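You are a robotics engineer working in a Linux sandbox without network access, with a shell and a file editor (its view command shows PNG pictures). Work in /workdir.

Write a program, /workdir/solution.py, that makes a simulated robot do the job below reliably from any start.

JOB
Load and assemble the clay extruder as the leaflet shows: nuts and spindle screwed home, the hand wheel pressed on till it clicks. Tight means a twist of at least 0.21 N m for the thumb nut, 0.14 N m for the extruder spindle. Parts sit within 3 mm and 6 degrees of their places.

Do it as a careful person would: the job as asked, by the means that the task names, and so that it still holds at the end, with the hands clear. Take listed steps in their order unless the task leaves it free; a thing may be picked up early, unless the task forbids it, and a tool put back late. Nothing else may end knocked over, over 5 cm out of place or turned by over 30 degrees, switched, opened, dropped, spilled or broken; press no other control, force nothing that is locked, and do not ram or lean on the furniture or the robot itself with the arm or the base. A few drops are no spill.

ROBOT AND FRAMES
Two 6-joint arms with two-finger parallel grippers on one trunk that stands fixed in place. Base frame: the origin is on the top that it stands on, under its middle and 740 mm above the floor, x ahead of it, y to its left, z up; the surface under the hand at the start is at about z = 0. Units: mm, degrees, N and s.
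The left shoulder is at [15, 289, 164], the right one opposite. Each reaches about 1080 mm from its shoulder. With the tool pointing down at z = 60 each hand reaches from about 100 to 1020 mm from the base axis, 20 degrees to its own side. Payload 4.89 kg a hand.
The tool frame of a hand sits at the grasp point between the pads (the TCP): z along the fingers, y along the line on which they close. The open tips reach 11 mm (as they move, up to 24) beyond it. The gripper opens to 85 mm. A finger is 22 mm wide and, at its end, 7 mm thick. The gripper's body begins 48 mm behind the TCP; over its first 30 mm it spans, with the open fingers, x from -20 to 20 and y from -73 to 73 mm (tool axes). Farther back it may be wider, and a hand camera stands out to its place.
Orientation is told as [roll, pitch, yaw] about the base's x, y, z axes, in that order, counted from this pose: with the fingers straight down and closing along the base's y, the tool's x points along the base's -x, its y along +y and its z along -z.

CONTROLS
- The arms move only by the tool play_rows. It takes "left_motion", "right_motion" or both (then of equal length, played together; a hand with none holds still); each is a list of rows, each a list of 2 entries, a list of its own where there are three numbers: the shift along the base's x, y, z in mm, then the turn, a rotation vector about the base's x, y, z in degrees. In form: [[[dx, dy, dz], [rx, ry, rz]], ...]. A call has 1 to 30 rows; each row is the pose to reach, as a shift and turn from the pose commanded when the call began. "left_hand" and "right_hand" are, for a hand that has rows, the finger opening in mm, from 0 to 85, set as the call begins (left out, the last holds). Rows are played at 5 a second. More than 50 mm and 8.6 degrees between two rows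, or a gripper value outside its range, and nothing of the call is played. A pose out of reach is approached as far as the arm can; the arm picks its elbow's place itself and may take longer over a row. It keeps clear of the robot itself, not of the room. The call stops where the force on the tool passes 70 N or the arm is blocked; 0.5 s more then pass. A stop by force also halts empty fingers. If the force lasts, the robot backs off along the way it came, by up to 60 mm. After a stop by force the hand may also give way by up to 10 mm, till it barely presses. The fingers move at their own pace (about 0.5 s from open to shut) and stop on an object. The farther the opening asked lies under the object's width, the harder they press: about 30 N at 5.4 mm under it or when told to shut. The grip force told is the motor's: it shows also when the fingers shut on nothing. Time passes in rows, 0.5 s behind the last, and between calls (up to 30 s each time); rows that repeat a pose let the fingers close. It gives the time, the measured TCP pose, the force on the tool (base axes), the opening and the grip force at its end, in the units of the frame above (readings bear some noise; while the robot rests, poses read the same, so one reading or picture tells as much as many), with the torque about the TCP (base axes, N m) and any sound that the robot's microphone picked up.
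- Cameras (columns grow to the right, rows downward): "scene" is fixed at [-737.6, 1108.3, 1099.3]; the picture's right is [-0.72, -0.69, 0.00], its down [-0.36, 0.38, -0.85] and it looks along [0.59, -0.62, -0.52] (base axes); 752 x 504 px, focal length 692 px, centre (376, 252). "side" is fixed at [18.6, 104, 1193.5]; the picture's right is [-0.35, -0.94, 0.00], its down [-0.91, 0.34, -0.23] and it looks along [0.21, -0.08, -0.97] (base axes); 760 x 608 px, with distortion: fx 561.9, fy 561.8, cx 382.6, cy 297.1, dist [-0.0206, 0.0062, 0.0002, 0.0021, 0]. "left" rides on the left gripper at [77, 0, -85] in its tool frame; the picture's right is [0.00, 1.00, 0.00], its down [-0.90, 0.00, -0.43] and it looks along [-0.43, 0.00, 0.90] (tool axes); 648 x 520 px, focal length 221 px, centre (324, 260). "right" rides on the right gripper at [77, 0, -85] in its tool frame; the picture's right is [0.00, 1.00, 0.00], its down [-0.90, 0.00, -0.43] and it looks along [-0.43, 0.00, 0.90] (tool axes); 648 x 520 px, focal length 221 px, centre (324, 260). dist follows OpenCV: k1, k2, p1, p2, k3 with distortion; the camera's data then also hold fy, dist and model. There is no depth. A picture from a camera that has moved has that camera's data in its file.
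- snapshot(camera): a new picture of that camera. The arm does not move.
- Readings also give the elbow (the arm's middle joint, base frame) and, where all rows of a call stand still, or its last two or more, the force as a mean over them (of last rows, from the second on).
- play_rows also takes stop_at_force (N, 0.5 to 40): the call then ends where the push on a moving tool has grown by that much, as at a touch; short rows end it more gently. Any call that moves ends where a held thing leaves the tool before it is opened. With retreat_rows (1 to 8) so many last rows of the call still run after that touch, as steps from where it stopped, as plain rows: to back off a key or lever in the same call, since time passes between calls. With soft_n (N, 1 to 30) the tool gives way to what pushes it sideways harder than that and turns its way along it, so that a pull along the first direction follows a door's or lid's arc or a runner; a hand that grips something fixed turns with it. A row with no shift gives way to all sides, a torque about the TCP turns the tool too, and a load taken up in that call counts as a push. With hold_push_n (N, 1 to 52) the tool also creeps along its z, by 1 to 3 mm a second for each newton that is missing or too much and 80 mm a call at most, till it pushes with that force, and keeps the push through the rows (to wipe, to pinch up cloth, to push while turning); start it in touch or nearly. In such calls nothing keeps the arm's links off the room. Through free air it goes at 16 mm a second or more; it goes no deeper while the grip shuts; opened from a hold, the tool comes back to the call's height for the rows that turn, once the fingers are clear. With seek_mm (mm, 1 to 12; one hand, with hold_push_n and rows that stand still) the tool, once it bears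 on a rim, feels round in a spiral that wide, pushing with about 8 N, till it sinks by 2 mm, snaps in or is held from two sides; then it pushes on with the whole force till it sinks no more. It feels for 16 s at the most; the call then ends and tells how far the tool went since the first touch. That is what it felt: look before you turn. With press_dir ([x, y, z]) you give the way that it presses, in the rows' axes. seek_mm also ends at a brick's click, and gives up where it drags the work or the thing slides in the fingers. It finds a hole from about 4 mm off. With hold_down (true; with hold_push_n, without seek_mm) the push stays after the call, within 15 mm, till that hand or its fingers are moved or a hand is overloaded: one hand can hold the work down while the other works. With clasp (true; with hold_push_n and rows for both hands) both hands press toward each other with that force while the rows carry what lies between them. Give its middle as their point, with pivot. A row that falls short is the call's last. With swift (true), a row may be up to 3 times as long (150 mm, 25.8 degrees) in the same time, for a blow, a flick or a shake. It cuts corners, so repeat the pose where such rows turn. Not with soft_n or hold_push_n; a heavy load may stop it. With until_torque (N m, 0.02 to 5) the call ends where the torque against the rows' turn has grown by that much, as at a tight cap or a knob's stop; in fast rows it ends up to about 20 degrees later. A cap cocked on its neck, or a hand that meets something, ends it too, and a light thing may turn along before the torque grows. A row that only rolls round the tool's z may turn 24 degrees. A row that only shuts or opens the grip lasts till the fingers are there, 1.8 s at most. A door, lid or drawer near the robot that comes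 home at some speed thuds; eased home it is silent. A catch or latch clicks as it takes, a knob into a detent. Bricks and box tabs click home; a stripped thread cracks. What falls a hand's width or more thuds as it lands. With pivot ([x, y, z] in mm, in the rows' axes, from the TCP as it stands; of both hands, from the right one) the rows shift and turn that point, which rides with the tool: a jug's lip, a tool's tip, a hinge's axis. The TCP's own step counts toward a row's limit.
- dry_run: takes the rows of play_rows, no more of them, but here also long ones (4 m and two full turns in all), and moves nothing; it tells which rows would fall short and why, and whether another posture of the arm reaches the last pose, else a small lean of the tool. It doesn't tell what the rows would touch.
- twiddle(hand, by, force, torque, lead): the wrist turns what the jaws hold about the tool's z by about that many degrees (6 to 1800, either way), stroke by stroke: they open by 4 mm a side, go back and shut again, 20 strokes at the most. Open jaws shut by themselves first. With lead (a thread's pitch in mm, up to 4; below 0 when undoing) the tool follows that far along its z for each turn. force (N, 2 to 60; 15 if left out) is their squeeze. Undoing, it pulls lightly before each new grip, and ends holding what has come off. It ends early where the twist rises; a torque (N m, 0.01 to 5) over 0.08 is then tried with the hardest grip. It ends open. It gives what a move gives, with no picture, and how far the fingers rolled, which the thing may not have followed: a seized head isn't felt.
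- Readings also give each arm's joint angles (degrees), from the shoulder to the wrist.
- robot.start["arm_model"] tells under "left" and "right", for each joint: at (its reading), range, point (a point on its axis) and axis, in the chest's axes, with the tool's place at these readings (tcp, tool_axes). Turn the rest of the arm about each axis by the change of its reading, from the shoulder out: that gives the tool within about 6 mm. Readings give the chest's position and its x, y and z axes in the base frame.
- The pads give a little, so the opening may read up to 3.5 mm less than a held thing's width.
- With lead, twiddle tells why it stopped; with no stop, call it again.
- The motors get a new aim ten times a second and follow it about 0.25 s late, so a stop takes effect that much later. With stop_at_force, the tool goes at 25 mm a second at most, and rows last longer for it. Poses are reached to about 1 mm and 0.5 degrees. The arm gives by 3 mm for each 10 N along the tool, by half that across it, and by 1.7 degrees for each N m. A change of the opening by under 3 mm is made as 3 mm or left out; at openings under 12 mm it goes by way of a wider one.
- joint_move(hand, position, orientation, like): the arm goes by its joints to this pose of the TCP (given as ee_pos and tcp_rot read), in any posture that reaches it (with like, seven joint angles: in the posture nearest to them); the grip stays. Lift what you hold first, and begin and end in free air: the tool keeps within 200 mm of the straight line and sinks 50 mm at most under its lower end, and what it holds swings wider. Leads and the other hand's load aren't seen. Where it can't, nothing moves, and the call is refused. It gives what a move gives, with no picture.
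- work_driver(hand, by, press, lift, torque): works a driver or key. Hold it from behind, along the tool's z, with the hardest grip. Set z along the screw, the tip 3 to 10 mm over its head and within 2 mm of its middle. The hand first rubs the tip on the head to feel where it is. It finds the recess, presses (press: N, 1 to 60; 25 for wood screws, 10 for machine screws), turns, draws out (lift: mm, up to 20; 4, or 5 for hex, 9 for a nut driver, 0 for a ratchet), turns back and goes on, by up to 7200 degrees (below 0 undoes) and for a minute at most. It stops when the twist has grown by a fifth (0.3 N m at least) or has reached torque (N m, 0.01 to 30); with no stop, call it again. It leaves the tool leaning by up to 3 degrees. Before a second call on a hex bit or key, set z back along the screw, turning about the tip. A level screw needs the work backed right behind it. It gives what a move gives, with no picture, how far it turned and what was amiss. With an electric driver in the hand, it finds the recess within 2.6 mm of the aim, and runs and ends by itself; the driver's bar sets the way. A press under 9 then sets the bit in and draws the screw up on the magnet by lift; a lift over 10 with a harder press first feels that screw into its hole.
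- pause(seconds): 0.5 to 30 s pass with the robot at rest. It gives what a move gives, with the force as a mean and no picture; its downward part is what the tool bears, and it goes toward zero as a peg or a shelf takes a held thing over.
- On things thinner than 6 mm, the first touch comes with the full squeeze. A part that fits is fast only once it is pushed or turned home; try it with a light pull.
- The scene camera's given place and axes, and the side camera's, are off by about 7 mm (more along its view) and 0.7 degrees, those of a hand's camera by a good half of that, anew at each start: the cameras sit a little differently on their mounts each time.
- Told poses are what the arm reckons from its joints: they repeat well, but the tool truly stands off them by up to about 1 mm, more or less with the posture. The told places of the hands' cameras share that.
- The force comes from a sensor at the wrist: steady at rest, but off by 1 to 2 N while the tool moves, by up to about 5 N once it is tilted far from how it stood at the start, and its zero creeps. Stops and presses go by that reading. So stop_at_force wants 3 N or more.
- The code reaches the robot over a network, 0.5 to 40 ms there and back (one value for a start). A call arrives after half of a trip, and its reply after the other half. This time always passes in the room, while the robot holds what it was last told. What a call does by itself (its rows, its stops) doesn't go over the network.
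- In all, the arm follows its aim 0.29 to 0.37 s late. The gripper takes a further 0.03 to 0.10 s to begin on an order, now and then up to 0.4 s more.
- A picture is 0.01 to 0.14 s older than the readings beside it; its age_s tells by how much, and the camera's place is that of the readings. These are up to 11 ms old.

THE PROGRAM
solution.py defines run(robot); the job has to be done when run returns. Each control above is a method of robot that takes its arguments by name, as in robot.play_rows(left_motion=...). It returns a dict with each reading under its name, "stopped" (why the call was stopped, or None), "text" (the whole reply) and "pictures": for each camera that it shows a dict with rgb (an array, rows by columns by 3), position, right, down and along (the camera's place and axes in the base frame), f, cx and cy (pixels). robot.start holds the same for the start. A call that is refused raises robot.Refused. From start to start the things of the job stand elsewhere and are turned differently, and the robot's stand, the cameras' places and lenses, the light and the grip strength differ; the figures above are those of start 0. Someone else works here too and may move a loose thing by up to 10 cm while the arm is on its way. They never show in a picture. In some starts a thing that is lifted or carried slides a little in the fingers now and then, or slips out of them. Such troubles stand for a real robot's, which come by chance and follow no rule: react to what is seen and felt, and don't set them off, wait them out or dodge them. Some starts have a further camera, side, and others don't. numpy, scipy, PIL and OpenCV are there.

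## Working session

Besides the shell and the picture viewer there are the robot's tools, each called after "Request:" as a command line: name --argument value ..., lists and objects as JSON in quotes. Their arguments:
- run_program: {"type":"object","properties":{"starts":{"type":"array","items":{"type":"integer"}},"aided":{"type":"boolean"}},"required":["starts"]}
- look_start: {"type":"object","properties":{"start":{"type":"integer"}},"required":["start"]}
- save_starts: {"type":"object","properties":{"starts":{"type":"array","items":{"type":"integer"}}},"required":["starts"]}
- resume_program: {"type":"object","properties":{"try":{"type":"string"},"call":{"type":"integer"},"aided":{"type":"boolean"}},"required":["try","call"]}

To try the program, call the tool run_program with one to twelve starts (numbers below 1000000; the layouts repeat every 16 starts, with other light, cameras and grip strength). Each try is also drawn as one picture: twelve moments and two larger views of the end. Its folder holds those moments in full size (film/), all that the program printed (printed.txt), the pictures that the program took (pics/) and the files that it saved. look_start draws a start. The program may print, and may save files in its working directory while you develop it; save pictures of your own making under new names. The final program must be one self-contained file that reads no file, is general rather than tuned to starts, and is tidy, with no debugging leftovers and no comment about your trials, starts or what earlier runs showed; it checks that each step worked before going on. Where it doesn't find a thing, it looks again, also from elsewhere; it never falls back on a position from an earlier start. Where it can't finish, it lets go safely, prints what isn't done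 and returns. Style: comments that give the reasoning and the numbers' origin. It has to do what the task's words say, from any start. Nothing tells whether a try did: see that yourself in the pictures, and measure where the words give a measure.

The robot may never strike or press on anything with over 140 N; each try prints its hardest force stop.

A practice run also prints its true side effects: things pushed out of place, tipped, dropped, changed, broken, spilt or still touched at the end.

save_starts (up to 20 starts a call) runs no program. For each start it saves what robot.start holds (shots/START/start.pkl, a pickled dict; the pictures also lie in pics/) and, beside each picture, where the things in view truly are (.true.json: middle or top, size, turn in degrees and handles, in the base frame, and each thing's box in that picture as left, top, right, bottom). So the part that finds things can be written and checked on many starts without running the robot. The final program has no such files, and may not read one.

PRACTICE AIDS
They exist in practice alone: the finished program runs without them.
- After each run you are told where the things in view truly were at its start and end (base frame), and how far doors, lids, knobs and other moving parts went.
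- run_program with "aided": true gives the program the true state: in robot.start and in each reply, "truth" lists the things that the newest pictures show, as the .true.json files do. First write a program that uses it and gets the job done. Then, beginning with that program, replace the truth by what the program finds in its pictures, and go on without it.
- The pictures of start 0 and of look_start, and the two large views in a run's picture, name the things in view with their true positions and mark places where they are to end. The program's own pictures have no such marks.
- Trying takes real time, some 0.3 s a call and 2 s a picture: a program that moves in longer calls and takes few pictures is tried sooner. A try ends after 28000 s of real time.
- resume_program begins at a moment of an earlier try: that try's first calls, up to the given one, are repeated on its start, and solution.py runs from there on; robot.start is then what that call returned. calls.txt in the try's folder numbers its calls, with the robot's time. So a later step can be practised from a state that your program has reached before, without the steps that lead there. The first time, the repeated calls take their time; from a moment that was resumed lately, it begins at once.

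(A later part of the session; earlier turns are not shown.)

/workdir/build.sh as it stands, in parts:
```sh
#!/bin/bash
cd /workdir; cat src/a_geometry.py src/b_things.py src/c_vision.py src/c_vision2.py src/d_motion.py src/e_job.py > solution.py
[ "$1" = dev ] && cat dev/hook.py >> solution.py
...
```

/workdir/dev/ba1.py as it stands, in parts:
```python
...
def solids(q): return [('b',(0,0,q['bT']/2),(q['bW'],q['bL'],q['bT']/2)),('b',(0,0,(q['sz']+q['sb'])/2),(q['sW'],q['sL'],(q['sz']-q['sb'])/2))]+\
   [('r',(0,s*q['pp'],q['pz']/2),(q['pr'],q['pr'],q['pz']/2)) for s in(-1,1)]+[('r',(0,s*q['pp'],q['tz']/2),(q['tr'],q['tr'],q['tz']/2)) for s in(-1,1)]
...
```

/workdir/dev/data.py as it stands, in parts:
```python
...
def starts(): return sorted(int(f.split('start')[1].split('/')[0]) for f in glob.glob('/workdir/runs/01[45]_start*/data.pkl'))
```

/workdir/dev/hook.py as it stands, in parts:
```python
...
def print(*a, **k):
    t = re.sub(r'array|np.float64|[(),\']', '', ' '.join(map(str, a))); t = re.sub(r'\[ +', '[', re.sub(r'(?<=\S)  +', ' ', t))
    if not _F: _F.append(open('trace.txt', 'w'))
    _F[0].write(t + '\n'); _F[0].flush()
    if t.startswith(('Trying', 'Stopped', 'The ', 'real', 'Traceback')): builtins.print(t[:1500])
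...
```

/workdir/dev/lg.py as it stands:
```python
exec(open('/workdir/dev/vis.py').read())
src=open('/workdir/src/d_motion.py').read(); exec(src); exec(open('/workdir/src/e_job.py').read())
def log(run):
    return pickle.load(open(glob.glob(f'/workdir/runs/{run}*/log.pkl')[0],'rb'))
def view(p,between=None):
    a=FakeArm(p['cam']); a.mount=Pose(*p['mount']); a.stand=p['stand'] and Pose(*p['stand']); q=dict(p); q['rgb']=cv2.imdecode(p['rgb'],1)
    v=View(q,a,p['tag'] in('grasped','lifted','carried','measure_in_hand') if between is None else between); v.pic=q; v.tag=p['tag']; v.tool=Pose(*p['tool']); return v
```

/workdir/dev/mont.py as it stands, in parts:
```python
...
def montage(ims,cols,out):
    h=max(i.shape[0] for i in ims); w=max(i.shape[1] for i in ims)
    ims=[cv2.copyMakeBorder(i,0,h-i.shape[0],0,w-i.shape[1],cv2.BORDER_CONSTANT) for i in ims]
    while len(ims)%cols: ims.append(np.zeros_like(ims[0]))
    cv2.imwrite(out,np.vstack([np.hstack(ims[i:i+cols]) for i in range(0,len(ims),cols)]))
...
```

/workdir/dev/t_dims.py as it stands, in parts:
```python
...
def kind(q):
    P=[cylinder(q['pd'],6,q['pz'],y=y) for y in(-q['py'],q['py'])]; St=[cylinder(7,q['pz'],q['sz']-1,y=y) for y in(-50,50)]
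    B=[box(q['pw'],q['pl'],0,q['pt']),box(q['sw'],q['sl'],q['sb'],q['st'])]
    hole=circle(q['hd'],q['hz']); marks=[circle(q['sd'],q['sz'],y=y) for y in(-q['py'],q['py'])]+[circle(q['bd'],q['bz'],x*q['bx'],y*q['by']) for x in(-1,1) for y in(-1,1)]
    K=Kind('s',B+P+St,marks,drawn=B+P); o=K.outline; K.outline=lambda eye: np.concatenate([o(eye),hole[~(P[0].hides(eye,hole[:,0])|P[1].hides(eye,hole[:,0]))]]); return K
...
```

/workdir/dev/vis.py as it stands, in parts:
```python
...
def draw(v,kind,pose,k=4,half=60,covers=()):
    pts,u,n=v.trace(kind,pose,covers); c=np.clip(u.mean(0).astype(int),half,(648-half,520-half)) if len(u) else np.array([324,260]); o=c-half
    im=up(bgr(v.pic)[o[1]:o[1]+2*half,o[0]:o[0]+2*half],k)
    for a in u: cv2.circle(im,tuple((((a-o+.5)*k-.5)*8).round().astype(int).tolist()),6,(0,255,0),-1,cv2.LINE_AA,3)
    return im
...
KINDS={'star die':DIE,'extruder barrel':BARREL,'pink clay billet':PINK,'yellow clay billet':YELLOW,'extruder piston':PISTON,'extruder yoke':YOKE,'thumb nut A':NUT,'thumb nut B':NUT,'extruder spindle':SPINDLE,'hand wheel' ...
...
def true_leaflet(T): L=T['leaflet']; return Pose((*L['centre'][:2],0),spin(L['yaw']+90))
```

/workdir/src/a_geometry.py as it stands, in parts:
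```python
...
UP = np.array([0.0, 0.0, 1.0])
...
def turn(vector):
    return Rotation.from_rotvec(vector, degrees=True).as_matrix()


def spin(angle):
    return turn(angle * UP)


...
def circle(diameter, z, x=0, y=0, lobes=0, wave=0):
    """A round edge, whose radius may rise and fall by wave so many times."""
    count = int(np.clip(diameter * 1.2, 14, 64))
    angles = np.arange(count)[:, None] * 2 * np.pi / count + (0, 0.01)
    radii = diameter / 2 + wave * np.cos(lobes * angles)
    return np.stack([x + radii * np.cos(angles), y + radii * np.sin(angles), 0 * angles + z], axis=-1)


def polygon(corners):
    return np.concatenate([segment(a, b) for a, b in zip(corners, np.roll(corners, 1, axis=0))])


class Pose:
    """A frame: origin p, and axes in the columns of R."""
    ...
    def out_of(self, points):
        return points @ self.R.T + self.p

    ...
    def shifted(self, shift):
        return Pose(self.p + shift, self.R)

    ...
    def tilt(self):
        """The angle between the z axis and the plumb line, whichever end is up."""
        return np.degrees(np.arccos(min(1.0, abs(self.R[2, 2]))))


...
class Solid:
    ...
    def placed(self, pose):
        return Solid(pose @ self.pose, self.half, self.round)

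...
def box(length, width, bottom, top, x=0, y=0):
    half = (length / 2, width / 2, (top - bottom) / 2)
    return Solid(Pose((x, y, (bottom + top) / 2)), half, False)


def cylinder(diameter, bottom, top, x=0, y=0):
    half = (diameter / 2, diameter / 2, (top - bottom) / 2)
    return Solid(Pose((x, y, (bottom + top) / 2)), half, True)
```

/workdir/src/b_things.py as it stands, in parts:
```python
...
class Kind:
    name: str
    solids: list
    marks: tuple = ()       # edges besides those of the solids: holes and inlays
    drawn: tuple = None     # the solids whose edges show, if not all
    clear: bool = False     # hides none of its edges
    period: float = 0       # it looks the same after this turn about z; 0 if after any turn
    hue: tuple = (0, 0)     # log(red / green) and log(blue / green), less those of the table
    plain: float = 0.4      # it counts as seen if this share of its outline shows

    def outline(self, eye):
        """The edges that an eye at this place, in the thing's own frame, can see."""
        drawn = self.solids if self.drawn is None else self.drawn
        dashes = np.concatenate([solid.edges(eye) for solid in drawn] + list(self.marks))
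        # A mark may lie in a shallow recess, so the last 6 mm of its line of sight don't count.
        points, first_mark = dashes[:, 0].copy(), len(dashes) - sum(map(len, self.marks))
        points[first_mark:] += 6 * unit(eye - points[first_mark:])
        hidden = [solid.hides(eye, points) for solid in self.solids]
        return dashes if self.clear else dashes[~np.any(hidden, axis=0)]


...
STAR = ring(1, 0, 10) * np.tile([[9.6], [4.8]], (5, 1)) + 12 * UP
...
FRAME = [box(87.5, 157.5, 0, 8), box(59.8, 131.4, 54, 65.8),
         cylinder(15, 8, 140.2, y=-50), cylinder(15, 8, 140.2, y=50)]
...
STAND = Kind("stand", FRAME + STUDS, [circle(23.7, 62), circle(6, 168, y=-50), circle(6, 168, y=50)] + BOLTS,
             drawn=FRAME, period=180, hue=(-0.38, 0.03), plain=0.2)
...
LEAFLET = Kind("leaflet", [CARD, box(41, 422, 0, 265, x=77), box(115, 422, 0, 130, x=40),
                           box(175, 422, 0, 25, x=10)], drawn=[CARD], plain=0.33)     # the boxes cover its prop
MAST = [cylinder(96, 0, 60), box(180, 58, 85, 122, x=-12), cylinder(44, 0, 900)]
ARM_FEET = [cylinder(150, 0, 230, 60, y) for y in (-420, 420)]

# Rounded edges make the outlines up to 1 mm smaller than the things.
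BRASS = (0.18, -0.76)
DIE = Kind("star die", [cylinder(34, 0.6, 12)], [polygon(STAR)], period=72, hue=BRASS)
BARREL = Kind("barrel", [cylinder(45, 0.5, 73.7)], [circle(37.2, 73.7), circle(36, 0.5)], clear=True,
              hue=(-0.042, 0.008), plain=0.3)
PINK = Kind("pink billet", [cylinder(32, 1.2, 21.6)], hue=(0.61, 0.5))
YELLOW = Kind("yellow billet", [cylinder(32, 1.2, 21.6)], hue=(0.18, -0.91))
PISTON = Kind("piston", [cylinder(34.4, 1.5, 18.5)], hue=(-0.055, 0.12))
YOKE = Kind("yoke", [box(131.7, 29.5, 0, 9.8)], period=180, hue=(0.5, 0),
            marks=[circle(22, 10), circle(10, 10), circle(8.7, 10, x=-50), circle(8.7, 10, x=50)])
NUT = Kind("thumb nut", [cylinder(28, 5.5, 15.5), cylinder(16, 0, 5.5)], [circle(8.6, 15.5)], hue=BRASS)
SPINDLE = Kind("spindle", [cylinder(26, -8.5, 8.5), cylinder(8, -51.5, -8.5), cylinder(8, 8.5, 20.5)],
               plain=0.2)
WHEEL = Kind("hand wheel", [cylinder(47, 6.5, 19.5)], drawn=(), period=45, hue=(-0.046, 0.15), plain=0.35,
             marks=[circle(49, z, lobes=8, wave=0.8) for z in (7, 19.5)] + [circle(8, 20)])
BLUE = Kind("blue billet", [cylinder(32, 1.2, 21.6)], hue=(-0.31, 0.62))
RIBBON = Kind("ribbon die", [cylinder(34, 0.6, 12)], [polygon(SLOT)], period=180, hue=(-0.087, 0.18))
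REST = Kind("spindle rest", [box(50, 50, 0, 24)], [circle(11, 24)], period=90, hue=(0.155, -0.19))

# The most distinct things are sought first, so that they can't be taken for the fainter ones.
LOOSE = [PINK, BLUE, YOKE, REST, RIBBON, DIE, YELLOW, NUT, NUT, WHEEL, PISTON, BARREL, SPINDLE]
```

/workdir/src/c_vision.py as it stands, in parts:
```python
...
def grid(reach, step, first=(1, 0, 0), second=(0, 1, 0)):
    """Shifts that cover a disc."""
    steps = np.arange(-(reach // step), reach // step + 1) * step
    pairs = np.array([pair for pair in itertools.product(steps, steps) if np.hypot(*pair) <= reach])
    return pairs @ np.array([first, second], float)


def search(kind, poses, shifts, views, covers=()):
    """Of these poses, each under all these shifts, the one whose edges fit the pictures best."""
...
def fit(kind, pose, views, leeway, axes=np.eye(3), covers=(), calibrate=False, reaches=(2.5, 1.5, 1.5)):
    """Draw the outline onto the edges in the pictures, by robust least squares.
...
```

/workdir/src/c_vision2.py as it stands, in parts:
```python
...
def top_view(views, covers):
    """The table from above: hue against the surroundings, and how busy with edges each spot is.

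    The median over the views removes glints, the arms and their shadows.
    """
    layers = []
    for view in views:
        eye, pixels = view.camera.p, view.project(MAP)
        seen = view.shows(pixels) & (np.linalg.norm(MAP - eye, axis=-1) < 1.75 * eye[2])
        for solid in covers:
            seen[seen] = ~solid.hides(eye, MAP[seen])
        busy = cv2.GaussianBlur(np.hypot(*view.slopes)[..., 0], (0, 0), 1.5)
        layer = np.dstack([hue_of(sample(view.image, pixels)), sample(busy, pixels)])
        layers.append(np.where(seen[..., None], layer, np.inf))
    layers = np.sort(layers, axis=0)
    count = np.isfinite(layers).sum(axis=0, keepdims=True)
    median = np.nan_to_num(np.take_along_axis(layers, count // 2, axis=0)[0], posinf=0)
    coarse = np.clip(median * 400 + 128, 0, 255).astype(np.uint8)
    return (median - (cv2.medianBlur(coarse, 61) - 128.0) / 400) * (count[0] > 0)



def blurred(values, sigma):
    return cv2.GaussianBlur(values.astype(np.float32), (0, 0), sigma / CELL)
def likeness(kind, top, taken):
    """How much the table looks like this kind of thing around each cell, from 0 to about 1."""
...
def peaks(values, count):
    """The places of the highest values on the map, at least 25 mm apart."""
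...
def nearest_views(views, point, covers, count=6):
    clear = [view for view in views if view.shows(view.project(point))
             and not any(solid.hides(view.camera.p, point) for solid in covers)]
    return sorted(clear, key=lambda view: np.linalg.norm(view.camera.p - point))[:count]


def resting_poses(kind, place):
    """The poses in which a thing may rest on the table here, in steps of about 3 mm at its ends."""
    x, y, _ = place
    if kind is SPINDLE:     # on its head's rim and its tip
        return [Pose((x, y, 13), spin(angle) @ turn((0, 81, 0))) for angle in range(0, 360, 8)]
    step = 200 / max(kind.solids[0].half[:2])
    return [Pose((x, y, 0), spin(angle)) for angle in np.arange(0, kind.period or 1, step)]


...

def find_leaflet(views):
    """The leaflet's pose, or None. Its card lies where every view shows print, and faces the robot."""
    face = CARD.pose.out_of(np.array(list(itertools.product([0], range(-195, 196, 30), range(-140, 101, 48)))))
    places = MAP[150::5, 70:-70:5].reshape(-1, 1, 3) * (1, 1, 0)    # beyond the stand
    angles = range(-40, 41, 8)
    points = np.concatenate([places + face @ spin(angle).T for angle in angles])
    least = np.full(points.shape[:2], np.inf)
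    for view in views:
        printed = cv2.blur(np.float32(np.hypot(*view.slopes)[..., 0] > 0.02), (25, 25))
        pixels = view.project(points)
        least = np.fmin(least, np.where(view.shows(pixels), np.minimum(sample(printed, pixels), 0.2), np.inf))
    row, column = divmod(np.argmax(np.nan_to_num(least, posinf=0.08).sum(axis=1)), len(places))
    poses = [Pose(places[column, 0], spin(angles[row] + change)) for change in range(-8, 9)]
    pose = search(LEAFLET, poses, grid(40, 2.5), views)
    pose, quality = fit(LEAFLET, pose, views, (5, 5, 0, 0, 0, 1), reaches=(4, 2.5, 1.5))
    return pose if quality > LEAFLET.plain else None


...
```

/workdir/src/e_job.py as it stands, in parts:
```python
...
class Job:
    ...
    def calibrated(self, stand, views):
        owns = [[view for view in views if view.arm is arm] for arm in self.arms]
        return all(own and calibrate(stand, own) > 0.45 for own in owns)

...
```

```bash
cd /workdir && cp -r src tmp/src_017 && python - <<'E'
import re
def sub(f, a, b, n=1):
    s=open(f).read(); assert s.count(a)>=1, (f,a); open(f,'w').write(s.replace(a,b) if n==0 else s.replace(a,b,n))
g='src/a_geometry.py'
sub(g,'''        """The angle between the z axis and the plumb line, whichever end is up."""
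        return np.degrees(np.arccos(min(1.0, abs(self.R[2, 2]))))
''','''        """The angle of the z axis from upright: 180 if it points down."""
        return np.degrees(np.arccos(np.clip(self.R[2, 2], -1, 1)))

    @property
    def lean(self):
        """The angle between the z axis and the plumb line, whichever end is up."""
        return min(self.tilt, 180 - self.tilt)
''')
t='src/b_things.py'
sub(t,'''    plain: float = 0.4      # it counts as seen if this share of its outline shows
''','''    plain: float = 0.4      # it counts as seen if this share of its outline shows
    rests: tuple = ((0, 0),)    # (tilt, height of the origin): as it is laid out, then as it may fall
''')
s=open(t).read(); i=s.index('# Rounded edges make'); j=s.index('BLUE = Kind')
s=s[:i]+'''# Rounded edges make the outlines up to 1 mm smaller than the things.
BRASS = (0.18, -0.76)
DIE = Kind("star die", [cylinder(34, 0.6, 12)], [polygon(STAR)], period=72, hue=BRASS,
           rests=((0, 0), (90, 17.4)))
BARREL = Kind("barrel", [cylinder(45, 0.5, 73.7)], [circle(37.2, 73.7), circle(36, 0.5)], clear=True,
              hue=(-0.042, 0.008), plain=0.3, rests=((0, 0), (90, 22.5)))
PINK = Kind("pink billet", [cylinder(32, 1.2, 21.6)], hue=(0.61, 0.5), rests=((0, 0), (90, 16.5)))
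YELLOW = Kind("yellow billet", PINK.solids, hue=(0.18, -0.91), rests=PINK.rests)
PISTON = Kind("piston", [cylinder(34.4, 1.5, 18.5)], hue=(-0.055, 0.12), rests=((0, 0), (90, 17.4)))
YOKE = Kind("yoke", [box(131.7, 29.5, 0, 9.8)], period=180, hue=(0.5, 0),
            marks=[circle(22, 10), circle(10, 10), circle(8.7, 10, x=-50), circle(8.7, 10, x=50)])
NUT = Kind("thumb nut", [cylinder(28, 5.5, 15.5), cylinder(16, 0, 5.5)], [circle(8.6, 15.5), circle(8.6, 0)],
           hue=BRASS, rests=((0, 0), (90, 14), (180, 16)))
SPINDLE = Kind("spindle", [cylinder(26, -8.5, 8.5), cylinder(8, -51.5, -8.5), cylinder(8, 8.5, 20.5)],
               plain=0.2, rests=((80, 14),))        # its origin is the middle of its head
HUB = cylinder(21, 0, 6.5)
WHEEL = Kind("hand wheel", [cylinder(47, 6.5, 19.5), HUB], drawn=[HUB], period=45, hue=(-0.046, 0.15),
             marks=[circle(49, z, lobes=8, wave=0.8) for z in (7, 19.5)] + [circle(8, 20), circle(8, 0)],
             plain=0.35, rests=((0, 0), (90, 24.5), (180, 20)))
'''+s[j:].replace('BLUE = Kind("blue billet", [cylinder(32, 1.2, 21.6)],','BLUE = Kind("blue billet", PINK.solids,')
open(t,'w').write(s)
v='src/c_vision2.py'
s=open(v).read(); i=s.index('def resting_poses'); j=s.index('def find_leaflet')
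s=s[:i]+'''def resting_poses(kind, place, tilt, height):
    """Such poses with the thing's body over this place, turned in steps of about 3 mm at its ends."""
    body = kind.solids[0]
    angles = range(0, 360, 8) if tilt % 180 else np.arange(0, kind.period or 1, 200 / max(body.half[:2]))
    poses = [Pose(height * UP, spin(angle) @ turn((0, tilt, 0))) for angle in angles]
    return [pose.shifted((place - pose.out_of(body.pose.p)) * (1, 1, 0)) for pose in poses]


def find(kind, top, views, covers, others, fallen=False):
    """The pose of the best match for this kind on the free table, or None if none is plain."""
    best, best_quality = None, kind.plain
    reach, step = (26, 2) if kind in (YOKE, STAND, SPINDLE, BARREL) else (12, 1.5)
    for place in peaks(likeness(kind, top, covers + others), 2 if kind in (YOKE, STAND) else 7):
        near = nearest_views(views, place, covers)
        if len(near) < 2:
            continue
        for rest in kind.rests if fallen else kind.rests[:1]:
            pose = search(kind, resting_poses(kind, place, *rest), grid(reach, step), near, covers)
            pose, quality = fit(kind, pose, near, (3, 3, 0, 0, 0, 5), covers=covers, reaches=(3, 2, 1.5))
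            if quality > best_quality:
                best, best_quality = pose, quality
        if best_quality > kind.plain + 0.2:     # more than a thing of any other shape gets
            break
    return best


'''+s[j:]
s=s.replace('(count[0] > 0)\n\n\n\n','(count[0] > 0)\n\n\n')
open(v,'w').write(s)
E
cat > dev/t_rest.py <<'E'
exec(open('/workdir/dev/lg.py').read())
def rests(K,place,V,cov):
    near=nearest_views(V,place,cov); o=[]
    for rest in K.rests:
        p=search(K,resting_poses(K,place,*rest),grid(12,1.5),near,cov); p,q=fit(K,p,near,(3,3,0,0,0,5),covers=cov,reaches=(3,2,1.5)); o.append(q)
    return np.array(o)
if __name__=='__main__':
  if sys.argv[1]=='a':
    L=log('017_start29'); V=[view(p) for p in L if 578<p['n']<680 and p['tag']=='survey']; print(len(V))
    print(rests(WHEEL,np.array([172,-213,12.]),V,MAST+ARM_FEET))
    for p in L:
        if p['tag']=='locate' and p['step']==9:
            t=[t for t in p['truth'] if t['name']=='hand wheel'][0]; print('hover',t['tilt'],rests(WHEEL,np.array([*t['centre'][:2],12]),[view(p)]*2,[]))
  for s in starts()[(sys.argv[1]=='a')::2]:
    T,arms,V=calibrated(s); V=[v for v in V if v.tag in('survey',)]
    cov=MAST+ARM_FEET+[x.placed(true_leaflet(T)) for x in LEAFLET.solids]+[x.placed(arms['left'].stand) for x in FRAME]
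    print(s,*[k[-6:]+str(rests(KINDS[k],np.array([*T[k]['centre'][:2],12]),V,cov)) for k in ('thumb nut A','thumb nut B','hand wheel','star die','pink clay billet','extruder piston')])
E
(python dev/t_rest.py a > tmp/ra.txt & python dev/t_rest.py b > tmp/rb.txt; wait); cat tmp/ra.txt tmp/rb.txt
```

```text
12
[0.53 0.2  0.6 ]
hover 0 [0.84 0.18 0.48]
hover 180 [0.73 0.29 0.61]
hover 180 [0.43 0.27 0.57]
17  nut A[0.75 0.2  0.27]  nut B[0.71 0.19 0.28]  wheel[0.68 0.25 0.4 ] ar die[0.7  0.23] billet[0.81 0.23] piston[0.67 0.19]
19  nut A[0.75 0.35 0.36]  nut B[0.81 0.26 0.35]  wheel[0.73 0.19 0.43] ar die[0.82 0.21] billet[0.87 0.19] piston[0.78 0.21]
21  nut A[0.76 0.25 0.4 ]  nut B[0.78 0.28 0.39]  wheel[0.69 0.18 0.36] ar die[0.68 0.23] billet[0.77 0.25] piston[0.69 0.26]
23  nut A[0.88 0.27 0.4 ]  nut B[0.86 0.24 0.38]  wheel[0.68 0.2  0.35] ar die[0.77 0.28] billet[0.86 0.21] piston[0.72 0.28]
25  nut A[0.85 0.27 0.38]  nut B[0.84 0.25 0.43]  wheel[0.73 0.16 0.36] ar die[0.71 0.19] billet[0.9  0.24] piston[0.8  0.21]
27  nut A[0.71 0.24 0.38]  nut B[0.7  0.33 0.32]  wheel[0.61 0.17 0.27] ar die[0.8  0.27] billet[0.7  0.31] piston[0.61 0.23]
29  nut A[0.77 0.26 0.43]  nut B[0.79 0.27 0.33]  wheel[0.66 0.21 0.32] ar die[0.77 0.24] billet[0.82 0.21] piston[0.79 0.24]
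31  nut A[0.86 0.24 0.48]  nut B[0.88 0.25 0.51]  wheel[0.73 0.19 0.35] ar die[0.67 0.24] billet[0.85 0.19] piston[0.73 0.18]
16  nut A[0.78 0.24 0.39]  nut B[0.68 0.34 0.32]  wheel[0.72 0.18 0.38] ar die[0.66 0.19] billet[0.76 0.25] piston[0.78 0.18]
18  nut A[0.81 0.26 0.34]  nut B[0.8  0.27 0.42]  wheel[0.68 0.18 0.29] ar die[0.73 0.18] billet[0.86 0.21] piston[0.79 0.22]
20  nut A[0.87 0.24 0.34]  nut B[0.86 0.24 0.35]  wheel[0.68 0.24 0.38] ar die[0.82 0.17] billet[0.84 0.26] piston[0.78 0.23]
22  nut A[0.9  0.26 0.48]  nut B[0.86 0.29 0.4 ]  wheel[0.76 0.19 0.31] ar die[0.77 0.24] billet[0.86 0.26] piston[0.79 0.19]
24  nut A[0.83 0.26 0.37]  nut B[0.83 0.18 0.5 ]  wheel[0.72 0.2  0.34] ar die[0.78 0.24] billet[0.87 0.26] piston[0.75 0.15]
26  nut A[0.82 0.25 0.48]  nut B[0.79 0.28 0.37]  wheel[0.67 0.18 0.4 ] ar die[0.81 0.24] billet[0.83 0.2 ] piston[0.84 0.18]
28  nut A[0.78 0.26 0.38]  nut B[0.77 0.22 0.41]  wheel[0.71 0.18 0.33] ar die[0.79 0.22] billet[0.89 0.22] piston[0.73 0.2 ]
30  nut A[0.79 0.2  0.49]  nut B[0.76 0.23 0.48]  wheel[0.64 0.16 0.3 ] ar die[0.8 0.2] billet[0.89 0.24] piston[0.74 0.2 ]
```

```bash
cd /workdir && cat > dev/t_rest2.py <<'E'
__name__='x'; exec(open('/workdir/dev/t_rest.py').read())
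L=log('017_start29'); V=[view(p) for p in L if 578<p['n']<680 and p['tag']=='survey']; cov=MAST+ARM_FEET
pl=np.array([172,-213,12.]); near=nearest_views(V,pl,cov)
T,arms,V2=calibrated(27); V2=[v for v in V2 if v.tag=='survey']; pl2=np.array([*T['hand wheel']['centre'][:2],12])
for drawn in ([HUB],()):
    WHEEL.drawn=drawn; print(rests(WHEEL,pl,V,cov),rests(WHEEL,pl2,V2,cov))
p=search(WHEEL,resting_poses(WHEEL,pl,180,20),grid(12,1.5),near,cov); p,q=fit(WHEEL,p,near,(3,3,4,0,0,5),reaches=(3,2,1.5)); print(p.p,q)
p1=search(WHEEL,resting_poses(WHEEL,pl,0,0),grid(12,1.5),near,cov); p1,q=fit(WHEEL,p1,near,(3,3,4,0,0,5),reaches=(3,2,1.5,1.5,1.5)); print(p1.p,q)
montage([draw(v,WHEEL,pp,5,26) for pp in (p,) for v in near],6,'tmp/a.png')
E
python dev/t_rest2.py
```

```text
[0.53 0.2  0.6 ] [0.61 0.17 0.27]
[0.53 0.16 0.7 ] [0.61 0.15 0.35]
[ 173.63 -212.61   20.52] 0.7080127607017386
[ 173.97 -212.55   -3.94] 0.6246890384739128
```

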